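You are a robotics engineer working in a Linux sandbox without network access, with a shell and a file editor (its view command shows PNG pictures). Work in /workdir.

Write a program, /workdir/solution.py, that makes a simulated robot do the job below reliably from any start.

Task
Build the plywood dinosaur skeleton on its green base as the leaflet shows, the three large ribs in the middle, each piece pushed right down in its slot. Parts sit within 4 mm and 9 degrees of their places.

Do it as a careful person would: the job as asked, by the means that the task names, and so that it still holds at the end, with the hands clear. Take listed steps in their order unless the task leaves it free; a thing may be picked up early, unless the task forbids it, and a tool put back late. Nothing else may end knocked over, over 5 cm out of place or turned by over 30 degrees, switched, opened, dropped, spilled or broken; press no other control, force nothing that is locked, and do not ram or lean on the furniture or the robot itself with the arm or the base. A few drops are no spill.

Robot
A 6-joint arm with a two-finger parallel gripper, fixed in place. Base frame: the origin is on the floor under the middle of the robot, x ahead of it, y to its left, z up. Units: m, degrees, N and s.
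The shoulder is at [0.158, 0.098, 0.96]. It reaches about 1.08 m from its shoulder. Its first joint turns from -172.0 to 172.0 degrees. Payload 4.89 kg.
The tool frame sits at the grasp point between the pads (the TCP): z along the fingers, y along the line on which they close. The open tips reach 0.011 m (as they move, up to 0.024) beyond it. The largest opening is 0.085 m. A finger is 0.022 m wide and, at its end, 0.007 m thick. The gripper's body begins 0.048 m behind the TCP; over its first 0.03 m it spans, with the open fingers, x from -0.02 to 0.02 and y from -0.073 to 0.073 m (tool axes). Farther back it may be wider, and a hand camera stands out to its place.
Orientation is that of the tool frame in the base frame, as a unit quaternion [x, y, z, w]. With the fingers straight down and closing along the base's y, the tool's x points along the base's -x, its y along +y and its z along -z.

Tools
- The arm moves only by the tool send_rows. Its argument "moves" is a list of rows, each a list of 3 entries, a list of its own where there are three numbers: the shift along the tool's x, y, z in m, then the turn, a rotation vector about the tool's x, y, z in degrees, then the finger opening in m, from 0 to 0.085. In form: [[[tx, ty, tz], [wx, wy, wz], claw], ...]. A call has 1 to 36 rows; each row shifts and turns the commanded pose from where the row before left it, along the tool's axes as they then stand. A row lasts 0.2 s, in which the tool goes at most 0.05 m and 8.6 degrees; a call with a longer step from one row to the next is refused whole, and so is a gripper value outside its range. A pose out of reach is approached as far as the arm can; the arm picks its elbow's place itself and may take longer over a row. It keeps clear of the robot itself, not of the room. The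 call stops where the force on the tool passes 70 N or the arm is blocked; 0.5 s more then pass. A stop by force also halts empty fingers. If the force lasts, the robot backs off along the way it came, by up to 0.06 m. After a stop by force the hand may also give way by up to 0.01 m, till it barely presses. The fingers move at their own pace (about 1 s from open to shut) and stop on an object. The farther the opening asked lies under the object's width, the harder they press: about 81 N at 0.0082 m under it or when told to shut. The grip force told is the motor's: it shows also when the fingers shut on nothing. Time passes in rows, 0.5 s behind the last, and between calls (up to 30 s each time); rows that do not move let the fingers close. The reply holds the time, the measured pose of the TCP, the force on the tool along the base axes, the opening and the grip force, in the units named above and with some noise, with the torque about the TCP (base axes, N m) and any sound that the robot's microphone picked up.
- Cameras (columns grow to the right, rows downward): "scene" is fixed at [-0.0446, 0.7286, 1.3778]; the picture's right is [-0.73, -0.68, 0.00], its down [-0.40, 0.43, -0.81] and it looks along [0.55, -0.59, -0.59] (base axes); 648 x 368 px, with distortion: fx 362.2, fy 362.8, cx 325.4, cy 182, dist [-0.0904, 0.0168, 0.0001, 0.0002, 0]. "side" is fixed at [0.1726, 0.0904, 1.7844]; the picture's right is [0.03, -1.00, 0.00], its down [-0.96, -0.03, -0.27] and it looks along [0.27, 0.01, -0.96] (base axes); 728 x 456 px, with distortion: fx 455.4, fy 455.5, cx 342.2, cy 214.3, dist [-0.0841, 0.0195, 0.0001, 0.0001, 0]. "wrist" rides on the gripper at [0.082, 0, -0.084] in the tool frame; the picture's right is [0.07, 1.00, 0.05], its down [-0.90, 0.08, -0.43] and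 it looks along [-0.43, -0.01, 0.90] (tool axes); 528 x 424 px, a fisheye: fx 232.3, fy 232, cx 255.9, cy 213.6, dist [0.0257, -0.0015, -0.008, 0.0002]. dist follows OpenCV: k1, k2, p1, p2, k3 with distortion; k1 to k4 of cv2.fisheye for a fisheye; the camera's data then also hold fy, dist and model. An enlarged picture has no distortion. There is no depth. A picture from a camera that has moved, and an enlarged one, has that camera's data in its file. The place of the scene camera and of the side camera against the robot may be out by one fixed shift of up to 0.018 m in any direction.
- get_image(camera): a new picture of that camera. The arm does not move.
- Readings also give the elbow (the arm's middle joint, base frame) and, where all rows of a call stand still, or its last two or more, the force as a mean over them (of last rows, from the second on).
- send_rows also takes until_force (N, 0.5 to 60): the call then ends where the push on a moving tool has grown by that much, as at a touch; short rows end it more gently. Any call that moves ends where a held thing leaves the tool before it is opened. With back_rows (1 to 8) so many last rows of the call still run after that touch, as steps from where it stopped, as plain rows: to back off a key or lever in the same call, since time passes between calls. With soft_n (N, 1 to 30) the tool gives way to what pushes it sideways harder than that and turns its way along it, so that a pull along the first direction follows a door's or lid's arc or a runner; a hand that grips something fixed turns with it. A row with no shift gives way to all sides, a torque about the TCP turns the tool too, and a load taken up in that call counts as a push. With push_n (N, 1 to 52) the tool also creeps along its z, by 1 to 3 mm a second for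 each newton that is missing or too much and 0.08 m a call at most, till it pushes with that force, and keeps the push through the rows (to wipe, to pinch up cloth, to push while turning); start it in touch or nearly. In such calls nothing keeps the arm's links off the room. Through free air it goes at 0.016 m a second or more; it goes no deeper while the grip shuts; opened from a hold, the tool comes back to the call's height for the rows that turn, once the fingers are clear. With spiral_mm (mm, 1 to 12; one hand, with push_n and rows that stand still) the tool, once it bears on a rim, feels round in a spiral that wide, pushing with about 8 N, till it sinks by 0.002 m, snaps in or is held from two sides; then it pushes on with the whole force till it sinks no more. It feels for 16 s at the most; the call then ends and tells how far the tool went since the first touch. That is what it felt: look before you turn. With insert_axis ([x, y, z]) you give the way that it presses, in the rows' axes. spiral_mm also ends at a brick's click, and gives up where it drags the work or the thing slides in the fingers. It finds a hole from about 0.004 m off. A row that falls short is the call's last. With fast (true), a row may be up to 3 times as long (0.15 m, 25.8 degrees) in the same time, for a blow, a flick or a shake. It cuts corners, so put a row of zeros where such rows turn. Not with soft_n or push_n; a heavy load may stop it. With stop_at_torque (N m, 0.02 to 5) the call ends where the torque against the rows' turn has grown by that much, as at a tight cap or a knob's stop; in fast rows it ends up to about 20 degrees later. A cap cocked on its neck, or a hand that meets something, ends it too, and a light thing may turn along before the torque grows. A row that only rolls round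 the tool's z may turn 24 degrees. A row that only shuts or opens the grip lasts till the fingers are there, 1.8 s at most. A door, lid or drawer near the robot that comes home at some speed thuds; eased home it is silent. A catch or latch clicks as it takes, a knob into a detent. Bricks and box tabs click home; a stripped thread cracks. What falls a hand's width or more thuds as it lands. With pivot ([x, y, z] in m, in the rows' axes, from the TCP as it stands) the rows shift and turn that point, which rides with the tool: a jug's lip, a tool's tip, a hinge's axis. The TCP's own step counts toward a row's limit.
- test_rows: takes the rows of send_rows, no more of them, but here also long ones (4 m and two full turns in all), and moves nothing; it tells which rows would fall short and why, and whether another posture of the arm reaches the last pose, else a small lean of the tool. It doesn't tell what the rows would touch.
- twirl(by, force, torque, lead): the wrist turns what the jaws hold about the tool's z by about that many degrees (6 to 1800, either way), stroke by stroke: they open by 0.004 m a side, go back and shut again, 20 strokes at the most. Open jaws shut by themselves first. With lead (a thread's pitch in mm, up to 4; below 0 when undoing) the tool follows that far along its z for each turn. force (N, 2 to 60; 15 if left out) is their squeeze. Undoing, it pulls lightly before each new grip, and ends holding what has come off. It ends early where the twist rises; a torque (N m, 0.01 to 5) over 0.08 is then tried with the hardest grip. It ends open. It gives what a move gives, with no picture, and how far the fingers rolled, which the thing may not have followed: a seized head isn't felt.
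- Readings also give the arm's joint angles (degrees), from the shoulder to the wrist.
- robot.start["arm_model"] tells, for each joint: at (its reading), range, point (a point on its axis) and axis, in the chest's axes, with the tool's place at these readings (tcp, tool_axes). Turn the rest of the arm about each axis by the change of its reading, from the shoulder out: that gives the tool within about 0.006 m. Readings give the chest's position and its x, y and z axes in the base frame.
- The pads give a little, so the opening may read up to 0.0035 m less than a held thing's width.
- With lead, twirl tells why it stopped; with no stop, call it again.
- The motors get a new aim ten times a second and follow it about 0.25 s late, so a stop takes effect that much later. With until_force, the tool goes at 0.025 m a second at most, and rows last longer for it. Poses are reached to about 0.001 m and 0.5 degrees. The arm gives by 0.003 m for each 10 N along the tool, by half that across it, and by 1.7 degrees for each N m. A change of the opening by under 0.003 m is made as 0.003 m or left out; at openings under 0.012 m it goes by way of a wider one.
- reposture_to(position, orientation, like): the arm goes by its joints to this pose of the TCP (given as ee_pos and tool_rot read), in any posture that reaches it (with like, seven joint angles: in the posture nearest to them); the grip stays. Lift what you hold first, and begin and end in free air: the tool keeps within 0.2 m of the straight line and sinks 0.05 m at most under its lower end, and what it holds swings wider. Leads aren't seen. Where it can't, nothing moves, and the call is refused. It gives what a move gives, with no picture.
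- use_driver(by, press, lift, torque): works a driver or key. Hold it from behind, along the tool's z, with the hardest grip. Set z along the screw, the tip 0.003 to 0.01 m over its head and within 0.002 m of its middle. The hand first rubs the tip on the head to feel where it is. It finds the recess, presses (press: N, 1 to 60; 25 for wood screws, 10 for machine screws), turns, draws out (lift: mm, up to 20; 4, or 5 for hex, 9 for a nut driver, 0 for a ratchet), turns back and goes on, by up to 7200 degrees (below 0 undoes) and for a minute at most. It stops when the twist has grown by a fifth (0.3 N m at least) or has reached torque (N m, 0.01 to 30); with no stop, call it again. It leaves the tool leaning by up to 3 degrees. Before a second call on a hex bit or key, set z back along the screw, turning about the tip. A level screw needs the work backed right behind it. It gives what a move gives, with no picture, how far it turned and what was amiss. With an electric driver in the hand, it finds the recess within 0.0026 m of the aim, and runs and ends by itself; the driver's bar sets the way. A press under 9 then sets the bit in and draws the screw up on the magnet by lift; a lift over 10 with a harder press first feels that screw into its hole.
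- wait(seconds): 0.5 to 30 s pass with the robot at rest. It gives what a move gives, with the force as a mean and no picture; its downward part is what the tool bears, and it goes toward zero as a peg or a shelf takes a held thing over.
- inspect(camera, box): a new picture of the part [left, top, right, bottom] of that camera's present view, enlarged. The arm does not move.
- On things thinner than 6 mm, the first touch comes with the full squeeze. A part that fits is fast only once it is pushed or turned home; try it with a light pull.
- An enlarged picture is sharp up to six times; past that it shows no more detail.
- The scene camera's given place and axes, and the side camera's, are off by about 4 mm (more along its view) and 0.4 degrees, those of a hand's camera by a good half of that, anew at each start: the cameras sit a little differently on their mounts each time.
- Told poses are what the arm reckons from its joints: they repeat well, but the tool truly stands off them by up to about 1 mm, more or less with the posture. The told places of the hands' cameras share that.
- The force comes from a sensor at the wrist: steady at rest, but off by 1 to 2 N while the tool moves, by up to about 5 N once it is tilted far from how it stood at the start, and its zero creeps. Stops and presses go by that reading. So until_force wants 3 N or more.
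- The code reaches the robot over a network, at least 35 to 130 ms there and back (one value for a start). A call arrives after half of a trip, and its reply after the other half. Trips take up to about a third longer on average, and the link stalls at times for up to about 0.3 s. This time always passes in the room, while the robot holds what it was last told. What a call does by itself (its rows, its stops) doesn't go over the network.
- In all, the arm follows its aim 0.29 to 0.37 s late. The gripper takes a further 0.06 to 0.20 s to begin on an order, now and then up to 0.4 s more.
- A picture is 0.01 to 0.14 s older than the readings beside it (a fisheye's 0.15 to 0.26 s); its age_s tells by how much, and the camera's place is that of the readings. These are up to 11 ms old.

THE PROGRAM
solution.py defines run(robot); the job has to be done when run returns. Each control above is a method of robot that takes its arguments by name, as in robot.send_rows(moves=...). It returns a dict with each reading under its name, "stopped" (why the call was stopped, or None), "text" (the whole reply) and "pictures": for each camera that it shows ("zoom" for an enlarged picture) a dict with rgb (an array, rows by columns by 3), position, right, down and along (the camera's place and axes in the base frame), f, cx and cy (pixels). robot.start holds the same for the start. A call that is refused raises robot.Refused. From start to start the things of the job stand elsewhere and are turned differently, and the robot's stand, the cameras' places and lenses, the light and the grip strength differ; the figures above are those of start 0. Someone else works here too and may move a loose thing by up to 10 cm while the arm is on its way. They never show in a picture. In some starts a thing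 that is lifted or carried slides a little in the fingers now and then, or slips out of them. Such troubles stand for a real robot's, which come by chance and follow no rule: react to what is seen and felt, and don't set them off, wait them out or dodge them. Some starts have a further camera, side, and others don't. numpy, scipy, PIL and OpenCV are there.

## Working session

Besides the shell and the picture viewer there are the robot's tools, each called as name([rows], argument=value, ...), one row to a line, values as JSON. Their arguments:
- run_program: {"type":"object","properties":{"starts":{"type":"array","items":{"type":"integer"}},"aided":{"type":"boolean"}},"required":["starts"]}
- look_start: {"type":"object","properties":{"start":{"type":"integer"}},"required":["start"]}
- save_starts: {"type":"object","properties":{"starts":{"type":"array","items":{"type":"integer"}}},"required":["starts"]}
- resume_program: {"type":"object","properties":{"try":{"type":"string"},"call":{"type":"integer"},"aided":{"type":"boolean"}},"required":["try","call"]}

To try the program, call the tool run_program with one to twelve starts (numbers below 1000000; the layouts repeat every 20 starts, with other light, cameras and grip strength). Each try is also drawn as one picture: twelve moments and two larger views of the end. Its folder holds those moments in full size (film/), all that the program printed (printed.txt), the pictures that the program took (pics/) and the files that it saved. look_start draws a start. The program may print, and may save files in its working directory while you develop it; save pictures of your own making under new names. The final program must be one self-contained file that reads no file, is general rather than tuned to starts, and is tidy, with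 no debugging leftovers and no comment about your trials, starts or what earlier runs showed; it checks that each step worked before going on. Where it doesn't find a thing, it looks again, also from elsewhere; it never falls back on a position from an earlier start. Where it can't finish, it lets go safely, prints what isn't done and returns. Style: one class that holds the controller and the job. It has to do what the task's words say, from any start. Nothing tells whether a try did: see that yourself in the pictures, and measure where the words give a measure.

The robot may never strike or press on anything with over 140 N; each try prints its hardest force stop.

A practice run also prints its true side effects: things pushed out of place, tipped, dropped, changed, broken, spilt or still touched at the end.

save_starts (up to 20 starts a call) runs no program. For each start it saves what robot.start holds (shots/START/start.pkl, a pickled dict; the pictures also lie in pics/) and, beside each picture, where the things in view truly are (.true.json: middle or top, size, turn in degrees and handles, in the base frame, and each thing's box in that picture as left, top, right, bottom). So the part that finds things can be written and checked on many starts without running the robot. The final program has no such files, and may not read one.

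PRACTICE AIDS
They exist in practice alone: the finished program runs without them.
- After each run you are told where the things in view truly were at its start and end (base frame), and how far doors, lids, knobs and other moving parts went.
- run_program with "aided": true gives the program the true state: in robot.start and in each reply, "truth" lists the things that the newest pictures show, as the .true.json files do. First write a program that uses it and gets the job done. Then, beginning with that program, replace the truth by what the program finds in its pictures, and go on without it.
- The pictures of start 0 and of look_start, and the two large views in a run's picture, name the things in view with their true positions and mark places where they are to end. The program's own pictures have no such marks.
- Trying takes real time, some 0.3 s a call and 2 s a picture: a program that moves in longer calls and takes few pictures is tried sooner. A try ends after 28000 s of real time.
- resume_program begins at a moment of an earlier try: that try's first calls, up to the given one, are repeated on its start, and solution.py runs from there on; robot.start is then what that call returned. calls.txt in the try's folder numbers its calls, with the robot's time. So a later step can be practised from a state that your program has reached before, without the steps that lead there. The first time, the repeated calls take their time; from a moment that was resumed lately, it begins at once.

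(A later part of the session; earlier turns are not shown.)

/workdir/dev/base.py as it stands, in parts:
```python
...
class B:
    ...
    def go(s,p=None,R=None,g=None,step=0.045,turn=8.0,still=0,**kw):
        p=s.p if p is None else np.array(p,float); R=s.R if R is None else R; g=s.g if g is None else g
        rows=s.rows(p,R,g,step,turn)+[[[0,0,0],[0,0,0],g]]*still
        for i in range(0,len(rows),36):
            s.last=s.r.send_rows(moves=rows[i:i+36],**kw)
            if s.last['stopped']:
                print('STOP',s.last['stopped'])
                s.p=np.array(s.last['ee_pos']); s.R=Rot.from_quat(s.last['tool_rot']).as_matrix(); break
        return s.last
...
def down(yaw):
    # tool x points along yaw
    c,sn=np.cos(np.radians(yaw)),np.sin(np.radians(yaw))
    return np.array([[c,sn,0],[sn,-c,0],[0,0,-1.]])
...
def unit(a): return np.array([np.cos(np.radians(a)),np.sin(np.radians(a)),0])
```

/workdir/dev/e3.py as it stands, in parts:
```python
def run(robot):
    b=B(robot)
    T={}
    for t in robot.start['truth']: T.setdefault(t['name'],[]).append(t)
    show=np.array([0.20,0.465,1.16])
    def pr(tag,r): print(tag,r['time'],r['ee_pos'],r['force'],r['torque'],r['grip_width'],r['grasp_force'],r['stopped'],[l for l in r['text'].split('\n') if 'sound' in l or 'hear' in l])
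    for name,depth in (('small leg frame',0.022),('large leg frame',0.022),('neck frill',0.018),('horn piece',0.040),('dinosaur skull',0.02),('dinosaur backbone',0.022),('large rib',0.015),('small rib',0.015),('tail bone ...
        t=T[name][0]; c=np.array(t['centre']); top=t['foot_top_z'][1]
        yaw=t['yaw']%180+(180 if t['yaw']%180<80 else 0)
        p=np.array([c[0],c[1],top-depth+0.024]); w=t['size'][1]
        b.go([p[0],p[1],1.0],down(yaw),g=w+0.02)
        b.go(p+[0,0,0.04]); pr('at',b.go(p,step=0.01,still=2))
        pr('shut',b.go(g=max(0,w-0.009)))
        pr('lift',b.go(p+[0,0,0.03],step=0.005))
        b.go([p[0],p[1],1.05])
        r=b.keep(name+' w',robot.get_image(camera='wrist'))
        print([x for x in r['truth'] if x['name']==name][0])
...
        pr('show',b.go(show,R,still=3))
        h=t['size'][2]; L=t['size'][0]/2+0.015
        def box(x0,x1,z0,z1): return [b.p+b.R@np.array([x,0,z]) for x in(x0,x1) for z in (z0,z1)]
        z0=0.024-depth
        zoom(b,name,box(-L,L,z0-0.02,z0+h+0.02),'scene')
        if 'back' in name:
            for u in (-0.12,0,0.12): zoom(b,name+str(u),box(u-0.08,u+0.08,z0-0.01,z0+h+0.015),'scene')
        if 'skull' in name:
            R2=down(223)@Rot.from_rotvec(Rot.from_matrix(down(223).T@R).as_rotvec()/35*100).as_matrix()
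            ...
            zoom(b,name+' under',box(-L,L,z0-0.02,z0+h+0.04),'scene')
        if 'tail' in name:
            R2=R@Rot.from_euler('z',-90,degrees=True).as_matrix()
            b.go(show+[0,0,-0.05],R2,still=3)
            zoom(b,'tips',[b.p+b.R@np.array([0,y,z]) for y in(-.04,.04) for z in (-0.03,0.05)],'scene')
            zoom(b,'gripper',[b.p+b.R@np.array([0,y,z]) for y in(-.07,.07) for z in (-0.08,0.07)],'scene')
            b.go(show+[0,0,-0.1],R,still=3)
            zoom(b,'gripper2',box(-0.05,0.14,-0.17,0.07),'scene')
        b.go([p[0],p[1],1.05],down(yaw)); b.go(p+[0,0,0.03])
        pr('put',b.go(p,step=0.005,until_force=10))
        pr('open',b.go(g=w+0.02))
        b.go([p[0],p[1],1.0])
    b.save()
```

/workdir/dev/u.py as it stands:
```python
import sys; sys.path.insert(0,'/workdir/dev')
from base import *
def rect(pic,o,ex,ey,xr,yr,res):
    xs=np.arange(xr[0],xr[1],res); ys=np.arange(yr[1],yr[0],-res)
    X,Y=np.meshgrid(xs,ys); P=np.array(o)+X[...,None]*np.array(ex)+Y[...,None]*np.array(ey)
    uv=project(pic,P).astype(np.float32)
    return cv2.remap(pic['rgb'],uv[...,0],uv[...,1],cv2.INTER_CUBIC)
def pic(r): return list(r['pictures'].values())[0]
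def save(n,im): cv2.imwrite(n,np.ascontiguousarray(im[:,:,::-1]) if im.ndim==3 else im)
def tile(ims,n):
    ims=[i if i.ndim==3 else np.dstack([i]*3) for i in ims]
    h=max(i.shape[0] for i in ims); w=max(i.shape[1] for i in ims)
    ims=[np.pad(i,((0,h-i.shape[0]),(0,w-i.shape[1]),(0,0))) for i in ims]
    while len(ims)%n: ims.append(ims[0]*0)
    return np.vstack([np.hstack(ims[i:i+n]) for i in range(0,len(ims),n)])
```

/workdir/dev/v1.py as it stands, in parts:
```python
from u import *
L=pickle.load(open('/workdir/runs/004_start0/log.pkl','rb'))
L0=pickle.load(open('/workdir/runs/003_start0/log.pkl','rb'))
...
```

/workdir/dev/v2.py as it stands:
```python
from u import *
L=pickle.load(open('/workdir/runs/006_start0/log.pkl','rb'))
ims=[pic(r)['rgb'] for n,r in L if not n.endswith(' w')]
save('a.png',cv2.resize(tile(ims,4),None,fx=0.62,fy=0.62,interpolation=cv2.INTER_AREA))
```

View /workdir/dev/a.png

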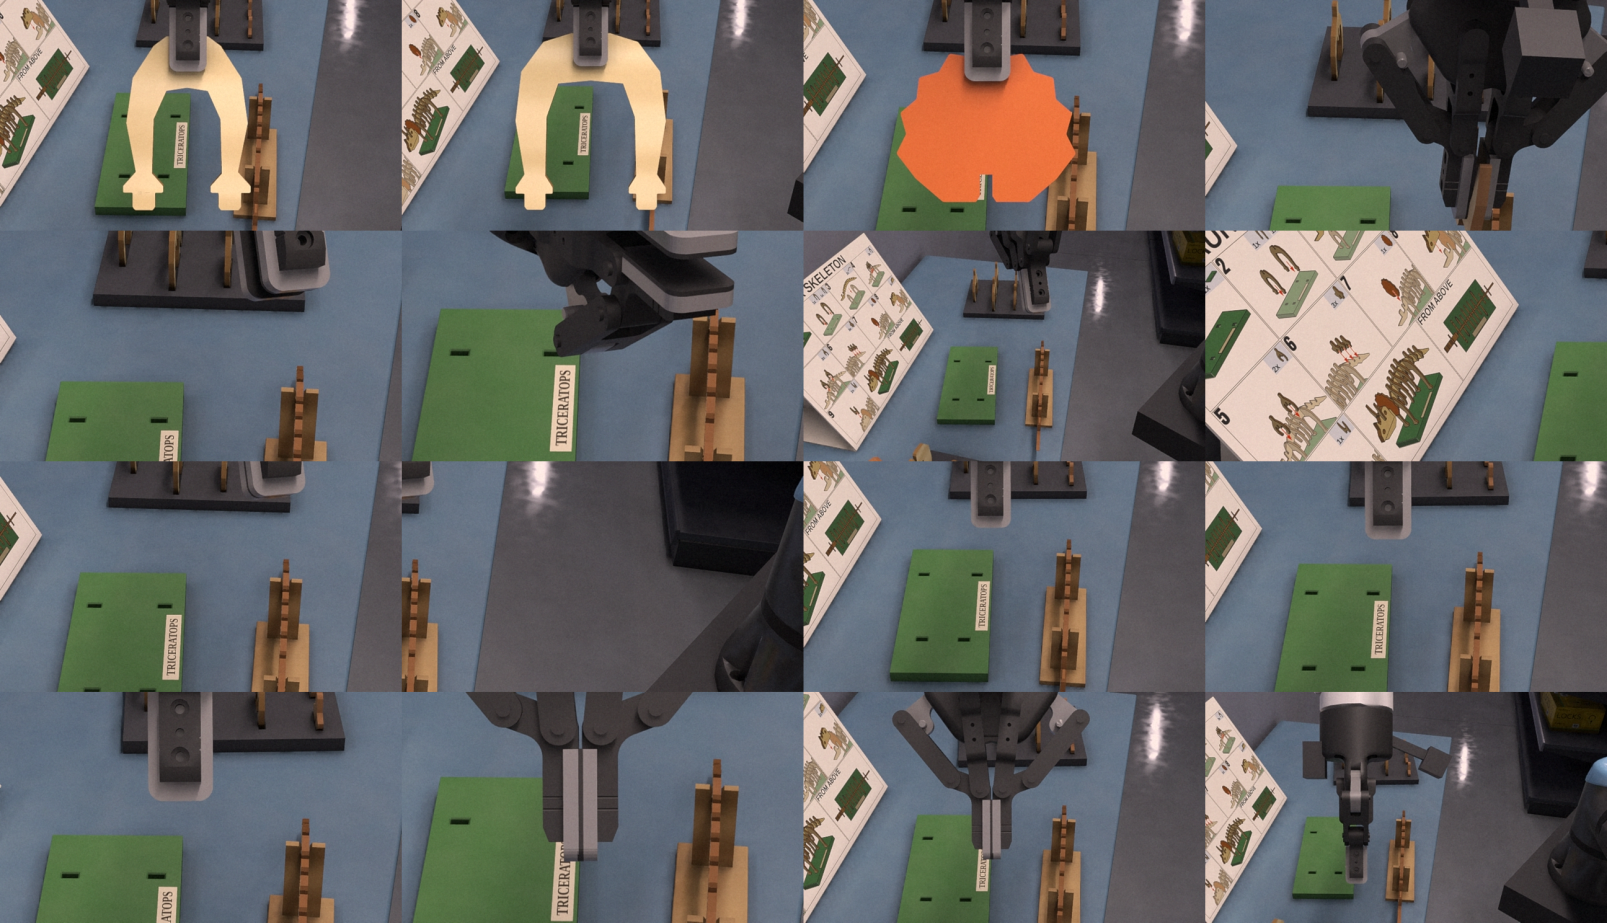

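```bash
cd /workdir; grep -n -B2 -A1 STOP runs/006_start0/printed.txt | cut -c1-260 | head -40
```

```text
52-put 151.5 [0.4153, 0.286, 0.8334] [-0.1, -0.3, 0.8] [0.02, -0.01, 0.04] 0.0 64.2 None []
53-open 153.0 [0.4153, 0.286, 0.8335] [-0.4, -0.4, 0.7] [0.04, -0.05, 0.03] 0.0261 0.1 None []
54:STOP stopped in row 3: the force on the tool passed its limit at 70 N (the readings are from after the stop); the commanded pose is now the measured one
55-at 164.8 [0.6778, -0.0173, 0.8444] [1.3, 1.0, 1.6] [-0.03, 0.07, 0.04] 0.0261 0.1 None []
```

```bash
cd /workdir; sed -n 25,38p runs/006_start0/printed.txt | cut -c1-200; python3 - <<'E'
import pickle
L=pickle.load(open('/workdir/runs/006_start0/log.pkl','rb'))
for n,r in L[5:9]: print(n,r['text'][:700], [k for k in r])
E
sed -n 46,54p runs/006_start0/calls.txt
```

```text
at 81.6 [0.2173, 0.3677, 0.7834] [-0.2, -0.1, 1.1] [0.03, -0.02, 0.03] 0.0261 0.0 None []
shut 83.3 [0.2173, 0.3677, 0.7834] [-0.4, -0.1, 1.0] [0.02, -0.05, 0.03] 0.0055 79.0 None []
lift 85.4 [0.2174, 0.368, 0.8136] [-0.5, -0.1, 0.3] [0.03, -0.06, -0.02] 0.0055 79.3 None []
{'name': 'horn piece', 'centre': [0.217, 0.368, 1.039], 'size': [0.046, 0.006, 0.054], 'yaw': 118.0, 'tilt': 0, 'foot_top_z': [1.012, 1.066]}
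show 89.0 [0.2144, 0.3873, 1.0744] [0.4, -0.2, 0.2] [0.02, 0.05, 0.03] 0.0055 79.2 None []
horn piece [292, 120, 359, 202] 4.53 times; it has an f, cx and cy of its own
put 94.0 [0.2138, 0.4254, 0.8086] [-0.2, -0.3, 0.2] [0.05, -0.02, 0.04] 0.0055 79.8 None []
open 95.5 [0.2138, 0.4254, 0.8086] [-0.4, -0.3, 0.4] [0.04, -0.04, 0.03] 0.0261 0.0 None []
at 102.9 [0.3542, 0.672, 0.8486] [-0.1, -0.3, 0.9] [0.03, -0.01, 0.04] 0.038 0.0 None []
shut 104.2 [0.3541, 0.6718, 0.8478] [-0.2, -0.3, 0.6] [0.03, -0.02, 0.04] 0.0099 0.1 None []
lift 106.3 [0.3544, 0.6672, 0.8776] [0.3, -0.4, -0.4] [0.07, 0.04, 0.02] 0.0099 0.0 None []
{'name': 'dinosaur skull', 'centre': [0.437, 0.553, 0.76], 'size': [0.084, 0.018, 0.045], 'yaw': -90.0, 'tilt': 0, 'foot_top_z': [0.738, 0.783]}
show 113.1 [0.1636, 0.4555, 1.1947] [-0.2, -0.7, -0.3] [0.05, 0.05, -0.02] 0.0099 0.1 None []
dinosaur skull [276, 137, 375, 212] 4.96 times; it has an f, cx and cy of its own
neck frill 3.68 times; it has an f, cx and cy of its own ['stopped', 'text', '3.68 times; it has an f, cx and cy of its own', 'truth', 'pictures', 'box']
horn piece w taken ['stopped', 'text', 'taken', 'truth', 'pictures']
horn piece 4.53 times; it has an f, cx and cy of its own ['stopped', 'text', '4.53 times; it has an f, cx and cy of its own', 'truth', 'pictures', 'box']
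dinosaur skull w taken ['stopped', 'text', 'taken', 'truth', 'pictures']
46 83.3 s send_rows
47 85.4 s send_rows
48 87.3 s send_rows
49 87.5 s get_image
50 89.0 s send_rows
51 89.1 s inspect
52 90.0 s send_rows
53 91.9 s send_rows
54 94.0 s send_rows
```

```bash
cd /workdir; python3 - <<'E'
s=open('dev/base.py').read()
s=s.replace("""            if s.last['stopped']:
                print('STOP',s.last['stopped'])""","""            off=np.linalg.norm(np.array(s.last['ee_pos'])-s.p)>0.005 and i+36>=len(rows)
            if s.last['stopped'] or off:
                print('STOP',s.last['stopped'],s.last['text'] if not s.last['stopped'] else '')""")
open('dev/base.py','w').write(s)
s=open('dev/e3.py').read()
s=s.replace("('small leg frame',0.022),('large leg frame',0.022),('neck frill',0.018),","")
s=s.replace("pr('show',b.go(show,R,still=3))","b.go(show,R) if 'horn' in name else 0; b.go(show); pr('show',b.go(show,R,still=3))")
s=s.replace("b.go([p[0],p[1],1.05],down(yaw)); b.go(p+[0,0,0.03])","b.go(R=down(180)); b.go([p[0],p[1],1.05],down(yaw)); b.go(p+[0,0,0.03])")
open('dev/e3.py','w').write(s)
E
cat dev/base.py dev/e3.py > solution.py
```

```text
(no output)
```

run_program(starts=[0], aided=true)

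```text
start 0: the program ran to its end; ended at 203 s after 107 calls; force stops 0; side effects: none; picture: runs/007_start0/film.png
truly, at the start (base frame, m): small leg frame middle [0.291, 0.475, 0.796], turned 118.0 degrees; large leg frame middle [0.341, 0.502, 0.801], turned 118.0 degrees; large rib middle [0.677, -0.018, 0.79], turned 130.0 degrees; large rib middle [0.736, -0.089, 0.79], turned 130.0 degrees; large rib middle [0.751, -0.017, 0.79], turned 130.0 degrees; small rib middle [0.633, -0.055, 0.78], turned 130.0 degrees; small rib middle [0.692, -0.125, 0.78], turned 130.0 degrees; tail bone middle [0.578, -0.078, 0.764], turned 130.0 degrees; tail bone middle [0.618, -0.127, 0.764], turned 130.0 degrees; tail bone middle [0.659, -0.175, 0.764], turned 130.0 degrees; neck frill middle [0.24, 0.448, 0.782], turned 118.0 degrees; horn piece middle [0.218, 0.368, 0.771], turned 118.0 degrees; dinosaur skull middle [0.437, 0.553, 0.76], turned -90.0 degrees; dinosaur backbone middle [0.359, 0.172, 0.786], turned -53.0 degrees; rib holder middle [0.684, -0.072, 0.745], turned -50.0 degrees
truly, at the end (base frame, m): small leg frame middle [0.291, 0.475, 0.796], turned 118.0 degrees; large leg frame middle [0.342, 0.502, 0.801], turned 118.0 degrees; large rib middle [0.677, -0.018, 0.79], turned 130.0 degrees; large rib middle [0.736, -0.089, 0.79], turned 130.0 degrees; large rib middle [0.751, -0.017, 0.79], turned 130.0 degrees; small rib middle [0.633, -0.055, 0.78], turned 130.0 degrees; small rib middle [0.692, -0.125, 0.78], turned 130.0 degrees; tail bone middle [0.578, -0.079, 0.764], turned 130.0 degrees; tail bone middle [0.618, -0.127, 0.764], turned 130.0 degrees; tail bone middle [0.659, -0.175, 0.764], turned 130.0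 degrees; neck frill middle [0.24, 0.448, 0.782], turned 118.0 degrees; horn piece middle [0.219, 0.367, 0.771], turned 118.0 degrees; dinosaur skull middle [0.437, 0.552, 0.76], turned -90.0 degrees; dinosaur backbone middle [0.358, 0.172, 0.786], turned -53.0 degrees; rib holder middle [0.684, -0.072, 0.745], turned -50.0 degrees; backbone holder middle [0.358, 0.172, 0.777], turned -53.0 degrees
-0.04, 0.03] 0.0055 78.9 None []
open 129.9 [0.6771, -0.0178, 0.8442] [-0.3, 0.2, 0.7] [-0.02, -0.03, 0.03] 0.0261 0.0 None []
at 136.0 [0.6328, -0.0541, 0.8256] [0.1, 0.0, 1.0] [0.0, 0.01, 0.02] 0.0261 0.1 None []
shut 137.7 [0.6328, -0.0541, 0.8255] [-0.3, -0.1, 0.8] [0.02, -0.04, 0.03] 0.0055 78.8 None []
lift 139.8 [0.6329, -0.0546, 0.8557] [-0.5, -0.3, 0.0] [0.04, -0.07, -0.01] 0.0055 79.2 None []
{'name': 'small rib', 'centre': [0.633, -0.055, 1.005], 'size': [0.059, 0.006, 0.074], 'yaw': 130.0, 'tilt': 0, 'foot_top_z': [0.968, 1.041]}
show 149.6 [0.2015, 0.467, 1.1601] [-0.3, -1.4, 0.0] [0.1, 0.01, -0.04] 0.0055 78.5 None []
small rib [287, 142, 365, 241] 3.75 times; it has an f, cx and cy of its own
STOP stopped in row 7: the force on the tool changed by as much as was asked; the commanded pose now lies on the row's line, as far along as the tool got 
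put 161.2 [0.6342, -0.0536, 0.8349] [-0.9, -0.2, 1.1] [0.04, -0.12, 0.02] 0.0055 78.0 stopped in row 7: the force on the tool changed by as much as was asked; the commanded pose now lies on the row's line, as far along as the tool got []
open 162.6 [0.6342, -0.0536, 0.8349] [-0.5, -0.3, 0.7] [0.05, -0.07, 0.02] 0.0261 0.1 None []
at 168.8 [0.5775, -0.0773, 0.7938] [0.1, -0.4, 0.9] [0.05, 0.02, 0.02] 0.0261 0.1 None []
shut 170.5 [0.5775, -0.0772, 0.7939] [-0.1, -0.3, 0.9] [0.04, -0.02, 0.03] 0.0055 78.6 None []
lift 172.6 [0.5777, -0.0777, 0.8241] [-0.1, -0.1, 0.3] [0.01, -0.01, 0.0] 0.0055 78.7 None []
{'name': 'tail bone', 'centre': [0.578, -0.078, 1.021], 'size': [0.04, 0.006, 0.042], 'yaw': 130.0, 'tilt': 0, 'foot_top_z': [1.0, 1.042]}
show 182.4 [0.2036, 0.4665, 1.1615] [0.0, -1.5, -0.1] [0.13, 0.04, -0.04] 0.0055 78.8 None []
tail bone [295, 142, 356, 213] 5.24 times; it has an f, cx and cy of its own
tips [293, 162, 358, 227] 5.73 times; it has an f, cx and cy of its own
gripper [269, 121, 383, 243] 3.04 times; it has an f, cx and cy of its own
gripper2 [287, 87, 431, 270] 2.01 times; it has an f, cx and cy of its own
STOP stopped in row 7: the force on the tool changed by as much as was asked; the commanded pose now lies on the row's line, as far along as the tool got 
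put 200.2 [0.5793, -0.0777, 0.8034] [-0.5, 0.5, 0.5] [-0.07, -0.05, 0.02] 0.0055 78.9 stopped in row 7: the force on the tool changed by as much as was asked; the commanded pose now lies on the row's line, as far along as the tool got []
open 201.5 [0.5786, -0.0769, 0.8034] [0.1, 0.4, 0.2] [-0.05, 0.01, 0.01] 0.0261 0.1 None []
```

```bash
cd /workdir/dev; grep -A3 STOP ../runs/007_start0/printed.txt | cut -c1-400 | head -20; sed -i 's/006_/007_/' v2.py; python3 v2.py
```

```text
STOP None time: 15.4
ee_pos: [0.2135, 0.3873, 1.0739]
tool_rot: [0.352, 0.933, 0.068, -0.027]
force: [0.3, -0.4, -0.9]
--
STOP stopped in row 7: the force on the tool changed by as much as was asked; the commanded pose now lies on the row's line, as far along as the tool got 
put 29.0 [0.2189, 0.3668, 0.7836] [-0.4, 0.1, 1.0] [-0.02, 0.0, 0.02] 0.0055 79.3 stopped in row 7: the force on the tool changed by as much as was asked; the commanded pose now lies on the row's line, as far along as the tool got []
open 30.3 [0.2189, 0.3668, 0.7836] [-0.6, 0.1, 0.2] [-0.01, -0.07, 0.02] 0.0261 0.4 None []
at 38.0 [0.4359, 0.5536, 0.7877] [-0.3, -0.1, -0.1] [0.02, -0.03, 0.03] 0.038 0.1 None []
--
STOP stopped in row 7: the force on the tool changed by as much as was asked; the commanded pose now lies on the row's line, as far along as the tool got 
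put 64.7 [0.4367, 0.5524, 0.7941] [-0.3, 0.4, 1.1] [-0.07, 0.0, 0.02] 0.0177 54.0 stopped in row 7: the force on the tool changed by as much as was asked; the commanded pose now lies on the row's line, as far along as the tool got []
open 66.0 [0.4367, 0.5524, 0.7941] [0.0, -0.3, 0.6] [0.04, 0.01, 0.02] 0.0377 0.4 None []
at 73.8 [0.3574, 0.1723, 0.8264] [0.0, -0.3, 1.0] [0.06, 0.01, 0.02] 0.0255 0.1 None []
--
STOP stopped in row 7: the force on the tool changed by as much as was asked; the commanded pose now lies on the row's line, as far along as the tool got 
put 94.9 [0.3578, 0.1716, 0.8317] [-0.4, 0.2, 0.7] [-0.03, -0.05, 0.02] 0.0055 79.5 stopped in row 7: the force on the tool changed by as much as was asked; the commanded pose now lies on the row's line, as far along as the tool got []
open 96.4 [0.3578, 0.1716, 0.8316] [-0.6, 0.5, 0.0] [-0.06, -0.09, 0.01] 0.0261 0.0 None []
at 103.9 [0.6764, -0.0186, 0.8452] [-0.2, 0.3, 0.7] [-0.03, -0.02, 0.03] 0.0261 0.1 None []
--
```

View /workdir/dev/a.png

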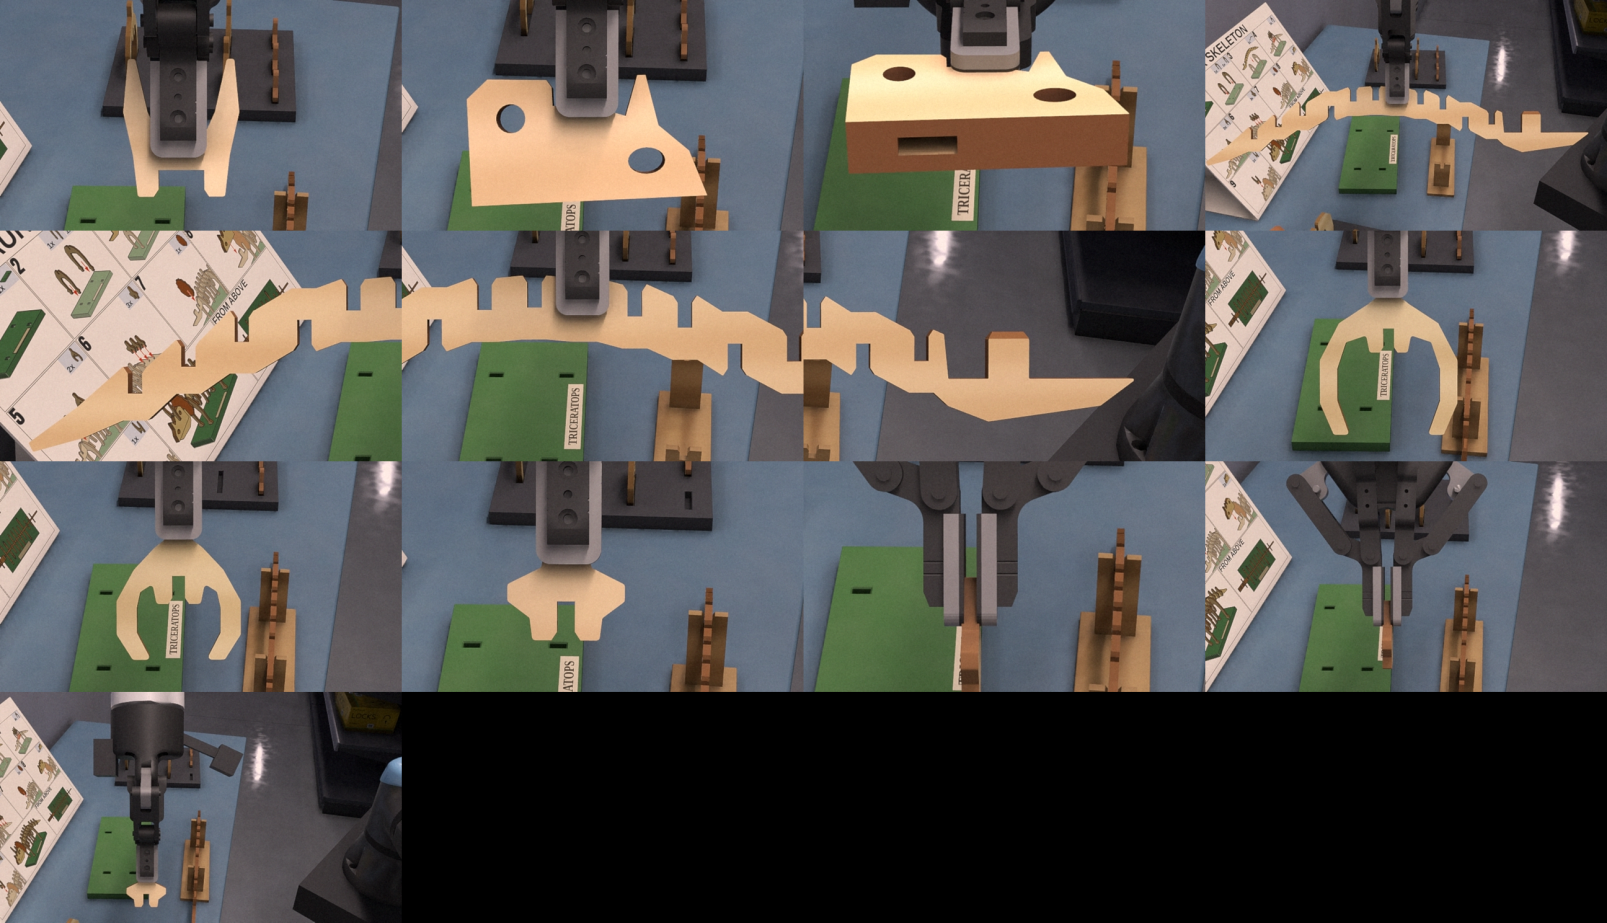

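```bash
cd /workdir/dev; grep -A16 "STOP None" ../runs/007_start0/printed.txt | cut -c1-500 | tail -11; cat > sizes.py <<'E'
import json,numpy as np
from scipy.optimize import least_squares
obs=[];TT=[]
for s in range(20):
    T={}
    for c in('scene','wrist','side'):
        for t in json.load(open(f'/workdir/shots/{s}/pics/000_{c}.true.json'))['things']:
            T[(t['name'],tuple(t['centre']))]=t
    TT.append(list(T.values()))
    for n,t in {t['name']:t for t in T.values()}.items():
        if n!='leaflet':
            for a in range(3): obs.append((s,(n,a),t['size'][a]*1000))
keys=sorted({o[1] for o in obs})
def f(x): return [x[s]*x[20+keys.index(k)]-v for s,k,v in obs]+[(x[20+keys.index(('dinosaur skull',1))]-18)*100]
x=least_squares(f,np.r_[np.ones(20),np.ones(len(keys))*50]).x
K=x[:20]
if __name__=='__main__':
  print(np.round(K,4))
  for i in range(0,len(keys),3): print(keys[i][0],np.round(x[20+i:23+i],2),np.round(x[20+i:23+i]*K[0],2),sum(o[1]==keys[i] for o in obs))
  for s in range(20):
    d={t['name']:t for t in TT[s]}
    print(s,' | '.join(f"{n[:9]} {d[n]['centre'][0]:.2f} {d[n]['centre'][1]:.2f} {d[n]['yaw']:.0f}" for n in('dinosaur backbone','small leg frame','small rib','dinosaur skull','skeleton base','leaflet') if n in d),d['dinosaur skull']['foot_top_z'][0],d['dinosaur skull']['tilt'], d['leaflet']['size'] if 'leaflet' in d else '')
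E
python3 sizes.py
```

```text
grasp_force: 79.9
joint angles: [46.0, -17.2, 0.0, 116.5, 105.2, 84.2, 87.8]
elbow: [-0.033, -0.0859, 1.3661]
out of reach, approached as far as the arm can: row 4 (row 4: the arm would meet the robot's body; short by 0.011 m and 8.0 degrees)
joints allow a turn about the tool's z of: [80.0, -260.0]
chest position: [0.0, -0.0001, 0.96]
chest axes: [[1.0, 0.0, 0.0], [0.0, 1.0, 0.0], [0.0, 0.0, 1.0]]
show 20.2 [0.2007, 0.4654, 1.1597] [0.0, -1.1, -0.3] [0.1, 0.04, -0.01] 0.0061 79.7 None []
horn piece [292, 120, 359, 202] 4.53 times; it has an f, cx and cy of its own
STOP stopped in row 7: the force on the tool changed by as much as was asked; the commanded pose now lies on the row's line, as far along as the tool got 
put 29.0 [0.2189, 0.3668, 0.7836] [-0.4, 0.1, 1.0] [-0.02, 0.0, 0.02] 0.0055 79.3 stopped in row 7: the force on the tool changed by as much as was asked; the commanded pose now lies on the row's line, as far along as the tool got []
[0.9828 0.9564 0.972  0.9781 1.0674 1.111  1.0372 1.0826 1.0534 1.0493
 0.9664 0.953  0.9769 1.0789 1.0379 1.1021 1.0652 1.094  0.9885 1.0024]
backbone holder [174.94  54.43  80.71] [171.93  53.49  79.32] 12
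dinosaur backbone [367.25   5.82  75.94] [360.93   5.72  74.63] 20
dinosaur skull [85.62 18.   45.68] [84.14 17.69 44.89] 20
horn piece [46.65  5.82 55.37] [45.85  5.72 54.41] 20
large leg frame [ 99.09   5.82 116.66] [ 97.39   5.72 114.65] 20
large rib [77.79  5.82 94.33] [76.45  5.72 92.71] 20
leg holder [194.52 223.35  15.64] [191.17 219.5   15.37] 5
neck frill [88.88  5.82 77.79] [87.35  5.72 76.45] 20
rib holder [194.35 223.57  15.6 ] [191.   219.71  15.33] 8
skeleton base [242.97 116.56  15.44] [238.78 114.56  15.17] 8
small leg frame [ 77.79   5.82 105.96] [ 76.45   5.72 104.14] 20
small rib [60.18  5.82 74.92] [59.14  5.72 73.63] 20
tail bone [40.77  5.82 42.81] [40.07  5.72 42.07] 20
0 dinosaur  0.36 0.17 -53 | small leg 0.29 0.47 118 | small rib 0.69 -0.12 130 | dinosaur  0.44 0.55 -90 0.738 0 
1 dinosaur  0.33 0.37 -53 | small leg 0.20 0.69 135 | small rib 0.63 0.19 115 | dinosaur  0.28 0.85 -60 0.736 0 
2 dinosaur  0.35 0.25 -61 | small leg 0.26 0.61 135 | small rib 0.64 0.05 118 | dinosaur  0.09 0.52 134 | skeleton  0.44 0.36 -67 | leaflet 0.62 0.52 -52 0.738 0 [0.448, 0.206, 0.283]
3 dinosaur  0.38 0.11 -47 | small leg 0.25 0.54 121 | small rib 0.72 -0.01 137 | dinosaur  0.23 0.33 -133 0.733 0 
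4 dinosaur  0.38 -0.07 -78 | small leg 0.38 0.41 105 | small rib 0.65 -0.31 92 | dinosaur  0.60 0.12 -75 0.746 0 
5 dinosaur  0.39 0.34 -47 | small leg 0.24 0.77 135 | small rib 0.75 0.17 135 | dinosaur  0.36 0.86 -4 | skeleton  0.49 0.47 -56 0.736 0 
6 dinosaur  0.55 -0.03 -76 | small leg 0.61 0.36 94 | small rib 0.73 -0.40 114 | dinosaur  0.46 0.49 -8 | skeleton  0.70 0.03 -89 0.749 0 
7 dinosaur  0.31 0.39 -35 | small leg 0.15 0.71 132 | small rib 0.67 0.19 137 | dinosaur  0.30 0.86 165 0.733 0 
8 dinosaur  0.40 0.32 -47 | small leg 0.38 0.69 114 | small rib 0.76 -0.02 130 | dinosaur  0.52 0.57 -85 0.733 0 
9 dinosaur  0.33 0.26 -48 | small leg 0.29 0.60 118 | small rib 0.71 -0.03 154 | dinosaur  0.10 0.68 -120 | skeleton  0.48 0.33 -49 0.744 0 
10 dinosaur  0.28 0.39 -34 | small leg 0.10 0.69 155 | small rib 0.62 0.26 140 | dinosaur  0.26 0.82 -150 | skeleton  0.37 0.52 -60 0.747 0 
11 dinosaur  0.39 0.11 -68 | small leg 0.48 0.56 117 | small rib 0.62 -0.18 90 | dinosaur  0.28 0.42 -37 | leaflet 0.73 0.23 -66 0.734 0 [0.404, 0.185, 0.255]
12 dinosaur  0.30 0.21 -44 | small leg 0.18 0.53 143 | small rib 0.66 0.07 115 | dinosaur  0.24 0.66 139 0.75 0 
13 dinosaur  0.35 0.34 -49 | small leg 0.17 0.70 129 | small rib 0.68 0.16 149 | dinosaur  0.26 0.55 51 0.733 0 
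14 dinosaur  0.34 0.33 -45 | small leg 0.18 0.67 136 | small rib 0.67 0.15 133 | dinosaur  0.08 0.52 129 | skeleton  0.42 0.43 -51 0.735 0 
15 dinosaur  0.25 0.46 -41 | small leg 0.06 0.80 141 | small rib 0.63 0.27 157 | dinosaur  0.25 0.81 91 0.75 0 
16 dinosaur  0.46 0.12 -80 | small leg 0.58 0.44 101 | small rib 0.55 -0.30 90 | dinosaur  0.38 0.44 109 | skeleton  0.60 0.14 -74 0.741 0 
17 dinosaur  0.45 0.15 -81 | small leg 0.47 0.52 109 | small rib 0.63 -0.22 94 | dinosaur  0.57 0.37 -131 0.743 0 
18 dinosaur  0.48 0.24 -57 | small leg 0.39 0.71 125 | small rib 0.74 0.00 105 | dinosaur  0.34 0.43 -172 | skeleton  0.55 0.37 -64 0.736 0 
19 dinosaur  0.43 0.21 -36 | small leg 0.23 0.57 120 | small rib 0.76 0.11 115 | dinosaur  0.35 0.37 -43 0.75 0 
```

```bash
cd /workdir/dev; cat > v3.py <<'E'
from u import *
L=dict(pickle.load(open('/workdir/runs/007_start0/log.pkl','rb')))
L6=dict(pickle.load(open('/workdir/runs/006_start0/log.pkl','rb')))
for n in('small leg frame','large leg frame','neck frill'): L[n]=L6[n]
R=down(223)@Rot.from_euler('x',35,degrees=True).as_matrix()
if R[0,2]>0: R=down(223)@Rot.from_euler('x',-35,degrees=True).as_matrix()
show=np.array([0.20,0.465,1.16]); k=0.9551
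W={'small leg frame':80,'large leg frame':102,'neck frill':91.5,'horn piece':48,'large rib':80,'small rib':62,'tail bone':42,'dinosaur skull':88}
res=0.0001
def contour(p,t=0.003,xr=(-0.07,0.07)):
    sg=np.sign((p['position']-show)@R[:,1])
    im=rect(p,show+R[:,1]*sg*t,R[:,0],-R[:,2],xr,(-0.14,0.04),res)
    f=cv2.GaussianBlur(im,(0,0),1).astype(float)
    m=((f[...,0]>165)&(f[...,0]-f[...,2]>25)).astype(np.uint8)
    m=cv2.morphologyEx(m,cv2.MORPH_OPEN,np.ones((3,3)))
    return im,m
ims=[]
for n in W:
    im,m=contour(pic(L[n]),0.009 if 'skull' in n else 0.003)
    c=max(cv2.findContours(m,cv2.RETR_EXTERNAL,cv2.CHAIN_APPROX_NONE)[0],key=cv2.contourArea)
    a=cv2.approxPolyDP(c,3.5,True)[:,0]*0.1/k
    a[:,1]=a[:,1].max()-a[:,1]; w=np.ptp(a[:,0]); a[:,0]-=(a[:,0].max()+a[:,0].min())/2
    print(n,round(w,1),W[n],' '.join(f'{x:.1f},{y:.1f}' for x,y in a))
E
python3 v3.py
```

```text
small leg frame 82.9 80 13.9,112.9 12.9,112.9 12.9,95.4 11.8,92.8 11.6,90.3 10.6,88.4 8.1,86.5 1.0,85.8 -5.2,86.0 -9.1,87.0 -11.8,89.2 -12.5,92.0 -13.4,112.4 -21.7,106.5 -35.1,86.2 -39.3,56.5 -33.3,25.3 -41.4,16.1 -41.5,12.3 -40.5,11.6 -36.1,11.6 -35.4,11.1 -35.3,2.4 -33.7,0.4 -22.4,0.3 -20.7,2.6 -20.7,11.0 -20.0,11.5 -16.4,11.5 -15.5,12.3 -15.8,16.4 -22.6,24.2 -21.6,59.6 -13.4,77.5 -5.8,79.0 0.7,79.8 13.3,77.7 21.5,60.2 22.0,57.2 22.7,24.1 15.4,15.3 15.4,12.4 16.0,11.5 19.8,11.4 20.6,10.6 20.6,2.4 21.0,1.5 22.6,0.0 33.7,0.0 35.4,2.5 35.4,11.0 40.6,11.3 41.5,12.1 41.3,15.9 33.5,25.1 39.6,56.7 35.6,85.9 22.3,106.6
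large leg frame 110.4 102 30.9,118.1 11.9,124.1 10.2,124.1 9.8,105.9 7.7,99.4 6.1,97.6 2.7,96.4 -8.9,96.4 -12.6,97.5 -15.0,100.1 -15.5,103.1 -15.1,108.1 -15.8,117.8 -17.2,122.0 -18.3,122.2 -18.0,122.9 -19.6,122.9 -35.2,118.1 -50.9,97.5 -55.1,62.4 -49.0,25.0 -55.0,16.0 -55.2,13.0 -54.2,11.5 -49.8,11.5 -49.0,11.0 -48.9,2.3 -47.2,0.2 -35.7,0.4 -34.2,2.6 -34.1,11.1 -29.7,11.5 -29.1,12.5 -29.2,16.1 -34.1,24.2 -33.4,64.3 -25.4,88.2 -24.6,89.1 -3.1,91.2 20.1,89.0 21.1,87.4 28.8,65.2 29.7,24.1 24.6,15.6 24.5,12.7 25.2,11.4 29.5,10.9 29.7,2.3 31.6,0.0 42.8,0.1 44.3,2.1 44.5,10.6 45.2,11.2 48.8,10.7 48.4,9.0 47.6,8.5 47.6,7.2 52.6,7.0 53.5,9.4 54.1,8.4 54.7,8.5 55.2,51.8 54.8,60.2 55.2,63.1 51.6,63.8 51.0,62.9 48.4,82.0 48.7,83.2 51.6,82.9 51.9,83.9 48.7,84.2 48.2,84.7 46.3,97.9
neck frill 94.3 91.5 -19.5,77.9 -25.2,69.0 -35.3,65.6 -37.1,54.5 -45.0,47.6 -45.1,45.5 -42.6,36.0 -47.2,26.7 -47.1,25.1 -37.8,13.0 -23.0,0.3 -5.8,0.2 -4.3,1.4 -1.6,1.4 -0.5,14.7 3.1,14.3 3.1,3.5 5.2,0.2 21.8,0.0 23.0,0.4 36.7,11.9 47.2,25.5 42.2,35.6 45.1,47.3 36.9,54.3 35.3,65.2 34.2,66.2 25.2,68.9 19.7,77.6 17.3,78.1 12.5,77.1 12.4,69.1 11.7,67.3 11.8,65.2 9.1,60.4 3.2,58.9 0.8,59.4 -4.1,58.9 -4.3,59.4 -8.6,59.6 -10.4,60.4 -12.2,62.2 -13.2,69.9 -13.1,76.9 -17.9,78.1
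horn piece 49.4 48 22.4,58.6 20.0,58.8 19.3,58.0 14.7,36.6 10.9,28.7 10.9,21.6 9.3,15.7 7.5,13.6 5.8,12.6 2.8,12.0 -9.5,12.5 -12.0,13.8 -13.7,15.5 -14.3,17.0 -14.8,21.7 -14.8,36.9 -15.7,40.5 -16.0,40.3 -16.9,41.7 -18.2,41.7 -19.3,44.6 -20.1,44.3 -21.3,46.7 -20.9,47.2 -21.6,47.8 -21.6,50.4 -22.6,50.7 -22.9,51.3 -22.4,52.0 -23.0,52.2 -24.7,36.0 -20.6,17.7 -18.3,0.2 -11.9,0.0 -9.7,3.1 -9.7,11.5 -1.4,11.8 9.5,11.4 9.8,3.4 12.1,0.0 17.8,0.0 18.6,0.5 20.7,17.8 24.7,35.7
large rib 82.7 80 29.3,67.6 9.3,80.6 6.9,77.9 4.1,77.1 3.6,77.5 -0.4,76.9 -4.3,77.4 -4.9,77.0 -8.2,77.1 -12.5,78.4 -30.0,66.9 -41.4,44.7 -41.4,19.6 -32.9,0.3 -26.1,0.1 -24.6,1.2 -24.6,2.4 -30.9,19.9 -31.2,22.0 -31.2,39.6 -26.4,54.3 -25.3,56.0 -14.4,59.6 -13.2,58.5 -11.4,50.5 -10.2,49.7 -5.1,49.5 -6.9,21.4 0.3,21.5 1.8,50.4 -4.5,51.0 -3.5,52.8 -3.1,64.2 3.4,63.9 3.4,53.1 5.5,49.7 10.2,49.7 11.2,50.3 13.1,58.3 14.1,59.5 24.8,56.2 25.9,55.3 31.0,40.0 31.0,20.3 24.5,1.2 26.0,0.0 31.8,0.0 33.6,0.6 41.3,18.8 41.4,44.3 40.7,46.4
small rib 64.1 62 10.3,59.7 9.7,59.7 7.9,57.3 4.6,56.2 -5.9,56.4 -6.3,55.9 -6.4,56.4 -8.6,56.3 -11.5,57.9 -12.5,57.7 -21.3,48.7 -24.1,45.0 -31.9,30.6 -32.0,13.4 -23.8,0.3 -17.3,0.0 -16.1,0.3 -15.5,1.4 -15.6,2.4 -21.8,14.1 -21.9,26.9 -20.0,35.0 -15.2,38.3 -14.0,38.3 -13.1,37.4 -11.8,31.0 -11.0,29.3 -5.8,29.0 -4.8,29.4 -6.7,1.2 0.6,1.2 2.0,30.3 -4.3,30.8 -3.5,32.2 -3.1,43.6 3.2,43.3 3.4,32.2 5.4,29.1 11.1,29.4 13.0,37.2 13.9,38.3 15.5,38.1 20.0,34.9 21.8,27.3 21.8,14.0 15.7,2.4 15.6,1.2 16.3,0.3 24.0,0.4 32.0,13.1 31.9,30.8 23.2,46.5
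tail bone 43.3 42 21.7,20.5 11.3,26.1 10.7,26.1 8.2,23.5 -1.4,23.0 -7.5,23.3 -11.1,25.8 -21.3,21.0 -21.7,15.3 -20.9,14.1 -13.5,8.5 -12.6,1.4 -11.5,0.2 -5.4,0.2 -3.5,3.0 -3.1,14.6 3.2,14.6 3.5,3.0 5.4,0.1 11.2,0.0 12.5,0.7 13.6,8.3 21.7,14.4
dinosaur skull 92.7 88 46.3,13.9 41.2,26.3 41.6,28.0 40.4,28.5 39.2,31.1 27.6,40.7 22.4,60.0 19.3,59.6 15.1,44.6 14.6,44.3 11.0,45.2 9.7,41.9 8.3,40.5 6.2,39.9 0.6,39.5 -9.0,39.9 -11.4,41.6 -12.8,44.1 -13.9,55.1 -15.9,57.9 -38.3,58.3 -46.3,50.7 -44.3,9.4 -9.7,11.0 -10.1,0.1 -8.7,0.0 -8.2,0.6 -5.0,1.5 -4.9,0.5 -5.9,0.4 -5.9,0.0 -3.4,0.0 -2.8,10.8 -2.4,11.3 43.7,13.3
```

```bash
cd /workdir/dev; cat > v4.py <<'E'
from u import *
L=dict(pickle.load(open('/workdir/runs/007_start0/log.pkl','rb')))
R=down(223)@Rot.from_euler('x',35,degrees=True).as_matrix()
if R[0,2]>0: R=down(223)@Rot.from_euler('x',-35,degrees=True).as_matrix()
show=np.array([0.20,0.465,1.16]); k=0.9551*1.034
def grid(im,xr,yr,res,step=10):
    im=im.copy(); ov=im.copy()
    for x in range(int(np.ceil(xr[0]/step))*step,xr[1],step):
        u=int(round((x-xr[0])/res)); cv2.line(ov,(u,0),(u,im.shape[0]),(0,255,255),1); 
    for y in range(int(np.ceil(yr[0]/step))*step,yr[1],step):
        v=int(round((yr[1]-y)/res)); cv2.line(ov,(0,v),(im.shape[1],v),(0,255,255),1)
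    im=cv2.addWeighted(im,0.7,ov,0.3,0)
    for x in range(int(np.ceil(xr[0]/step))*step,xr[1],step): cv2.putText(im,str(x),(int((x-xr[0])/res)+2,10),0,0.35,(255,255,255),1)
    for y in range(int(np.ceil(yr[0]/step))*step,yr[1],step): cv2.putText(im,str(y),(0,int((yr[1]-y)/res)-2),0,0.35,(255,255,255),1)
    return im
if __name__=='__main__':
  out=None
  for n in('dinosaur backbone','dinosaur backbone-0.12','dinosaur backbone0.12','dinosaur backbone0'):
    p=pic(L[n]); sg=np.sign((p['position']-show)@R[:,1])
    im=rect(p,show+R[:,1]*sg*0.003+R[:,2]*0.08,R[:,0]*k/1000,-R[:,2]*k/1000,(-200,200),(-10,95),0.1)
    if out is None: out=im
    m=cv2.erode((im.sum(2)>0).astype(np.uint8),np.ones((15,15)))>0; out[m]=im[m]
  f=cv2.GaussianBlur(out,(0,0),1).astype(float)
  m=((f[...,0]>170)&(f[...,0]-f[...,2]>45)).astype(np.uint8)
  m=cv2.morphologyEx(m,cv2.MORPH_OPEN,np.ones((5,5)))
  c=max(cv2.findContours(m,cv2.RETR_EXTERNAL,cv2.CHAIN_APPROX_NONE)[0],key=cv2.contourArea)
  a=cv2.approxPolyDP(c,4,True)[:,0]*0.1; a[:,0]-=200; a[:,1]=95-a[:,1]
  print(' '.join(f'{x:.1f},{y:.1f}' for x,y in a))
  o=cv2.resize(out,None,fx=0.4,fy=0.4,interpolation=cv2.INTER_AREA)
  o=grid(o,(-200,200),(-10,95),0.25)
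  L4=pickle.load(open('/workdir/runs/004_start0/log.pkl','rb'))
  T={}
  for t in L4[0][1]['truth']: T.setdefault(t['name'],[]).append(t)
  ims=[]; k=0.9551
  for n,H in(('small leg frame',109),('large leg frame',120),('large rib',97),('small rib',77),('tail bone',44),('neck frill',80),('dinosaur skull',47)):
    r=[r for nn,r in L4 if nn==n][0]; p=pic(r); t=[t for t in r['truth'] if t['name']==n][0]
    ex=unit(t['yaw']); nn=unit(t['yaw']+90); c=np.array(t['centre']); c[2]=np.mean(t['foot_top_z'])-H*k/2000
    sg=np.sign((p['position']-c)@nn)
    im=rect(p,c+nn*sg*(9.25 if 'skull' in n else 3)*k/1000,ex*k/1000,np.array([0,0,k/1000]),(-50,50),(H-50,H+8),0.25)
    ims.append(grid(im,(-50,50),(H-50,H+8),0.25))
  save('a.png',np.vstack([o,tile(ims,4)]))
E
python3 v4.py
```

```text
-198.4,-4.6 -196.8,-7.9 -195.3,-8.4 -174.5,-2.3 -174.0,-3.2 -171.6,-3.8 -171.1,-1.4 -172.5,-1.8 -172.8,-2.5 -173.5,-1.9 -156.0,5.8 -144.5,5.7 -131.9,17.8 -120.9,17.6 -107.9,26.9 -96.8,26.7 -79.5,37.2 -77.7,39.9 -77.4,51.0 -71.2,50.8 -71.1,40.2 -69.0,37.1 -57.6,41.1 -45.9,41.1 -31.4,42.2 -2.5,41.1 8.4,38.1 19.4,38.1 30.4,33.1 41.3,33.1 52.1,26.4 53.0,26.7 54.6,29.5 54.7,40.0 61.0,40.2 61.2,29.1 63.3,26.2 78.6,18.1 89.4,18.2 96.0,12.2 114.1,5.2 164.4,12.3 178.9,23.1 179.1,24.0 132.6,24.3 132.1,25.0 132.2,41.4 131.8,42.3 114.3,42.1 113.9,24.3 96.5,24.2 95.7,26.7 93.8,44.3 89.2,46.1 87.3,43.3 87.3,32.4 81.1,32.1 80.7,43.1 78.6,46.2 63.3,54.1 52.2,54.2 41.6,60.9 40.7,60.7 39.1,58.2 39.1,47.4 33.1,47.1 32.5,47.7 32.5,57.9 30.5,61.0 19.1,66.0 17.0,62.9 17.0,52.3 11.1,52.0 10.4,52.6 10.2,63.4 8.5,65.9 3.3,67.0 2.7,64.8 2.5,56.7 -0.1,49.5 -3.4,47.4 -5.1,47.0 -6.5,47.4 -9.4,46.7 -13.0,47.3 -16.0,46.9 -18.6,48.2 -19.9,48.2 -22.3,51.7 -23.0,63.0 -23.6,63.4 -23.4,64.8 -24.7,65.7 -25.2,67.5 -26.8,67.2 -27.1,56.2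 -32.9,55.9 -33.7,56.2 -33.8,67.1 -35.6,69.8 -46.8,68.9 -49.0,65.8 -49.0,55.3 -49.7,54.8 -55.6,55.2 -55.7,66.0 -57.4,68.6 -58.4,68.8 -69.0,64.9 -80.2,65.2 -97.2,54.9 -99.2,51.9 -99.4,40.9 -105.7,41.1 -105.7,52.1 -107.4,55.1 -108.0,55.1 -121.8,41.6 -123.3,39.4 -123.5,29.8 -129.7,30.1 -129.7,39.0 -131.4,42.0 -132.5,41.8 -138.9,35.5 -141.9,35.1 -141.2,33.9 -141.5,33.2 -142.3,34.1 -144.2,33.9 -143.4,32.8 -143.8,31.9 -144.4,32.9 -146.6,32.8 -145.2,30.0 -145.9,29.1 -147.7,29.2 -146.9,27.8 -147.4,17.8 -153.7,18.1 -153.7,27.0 -155.4,30.0 -156.6,29.7 -176.0,12.1 -197.9,-3.5
```

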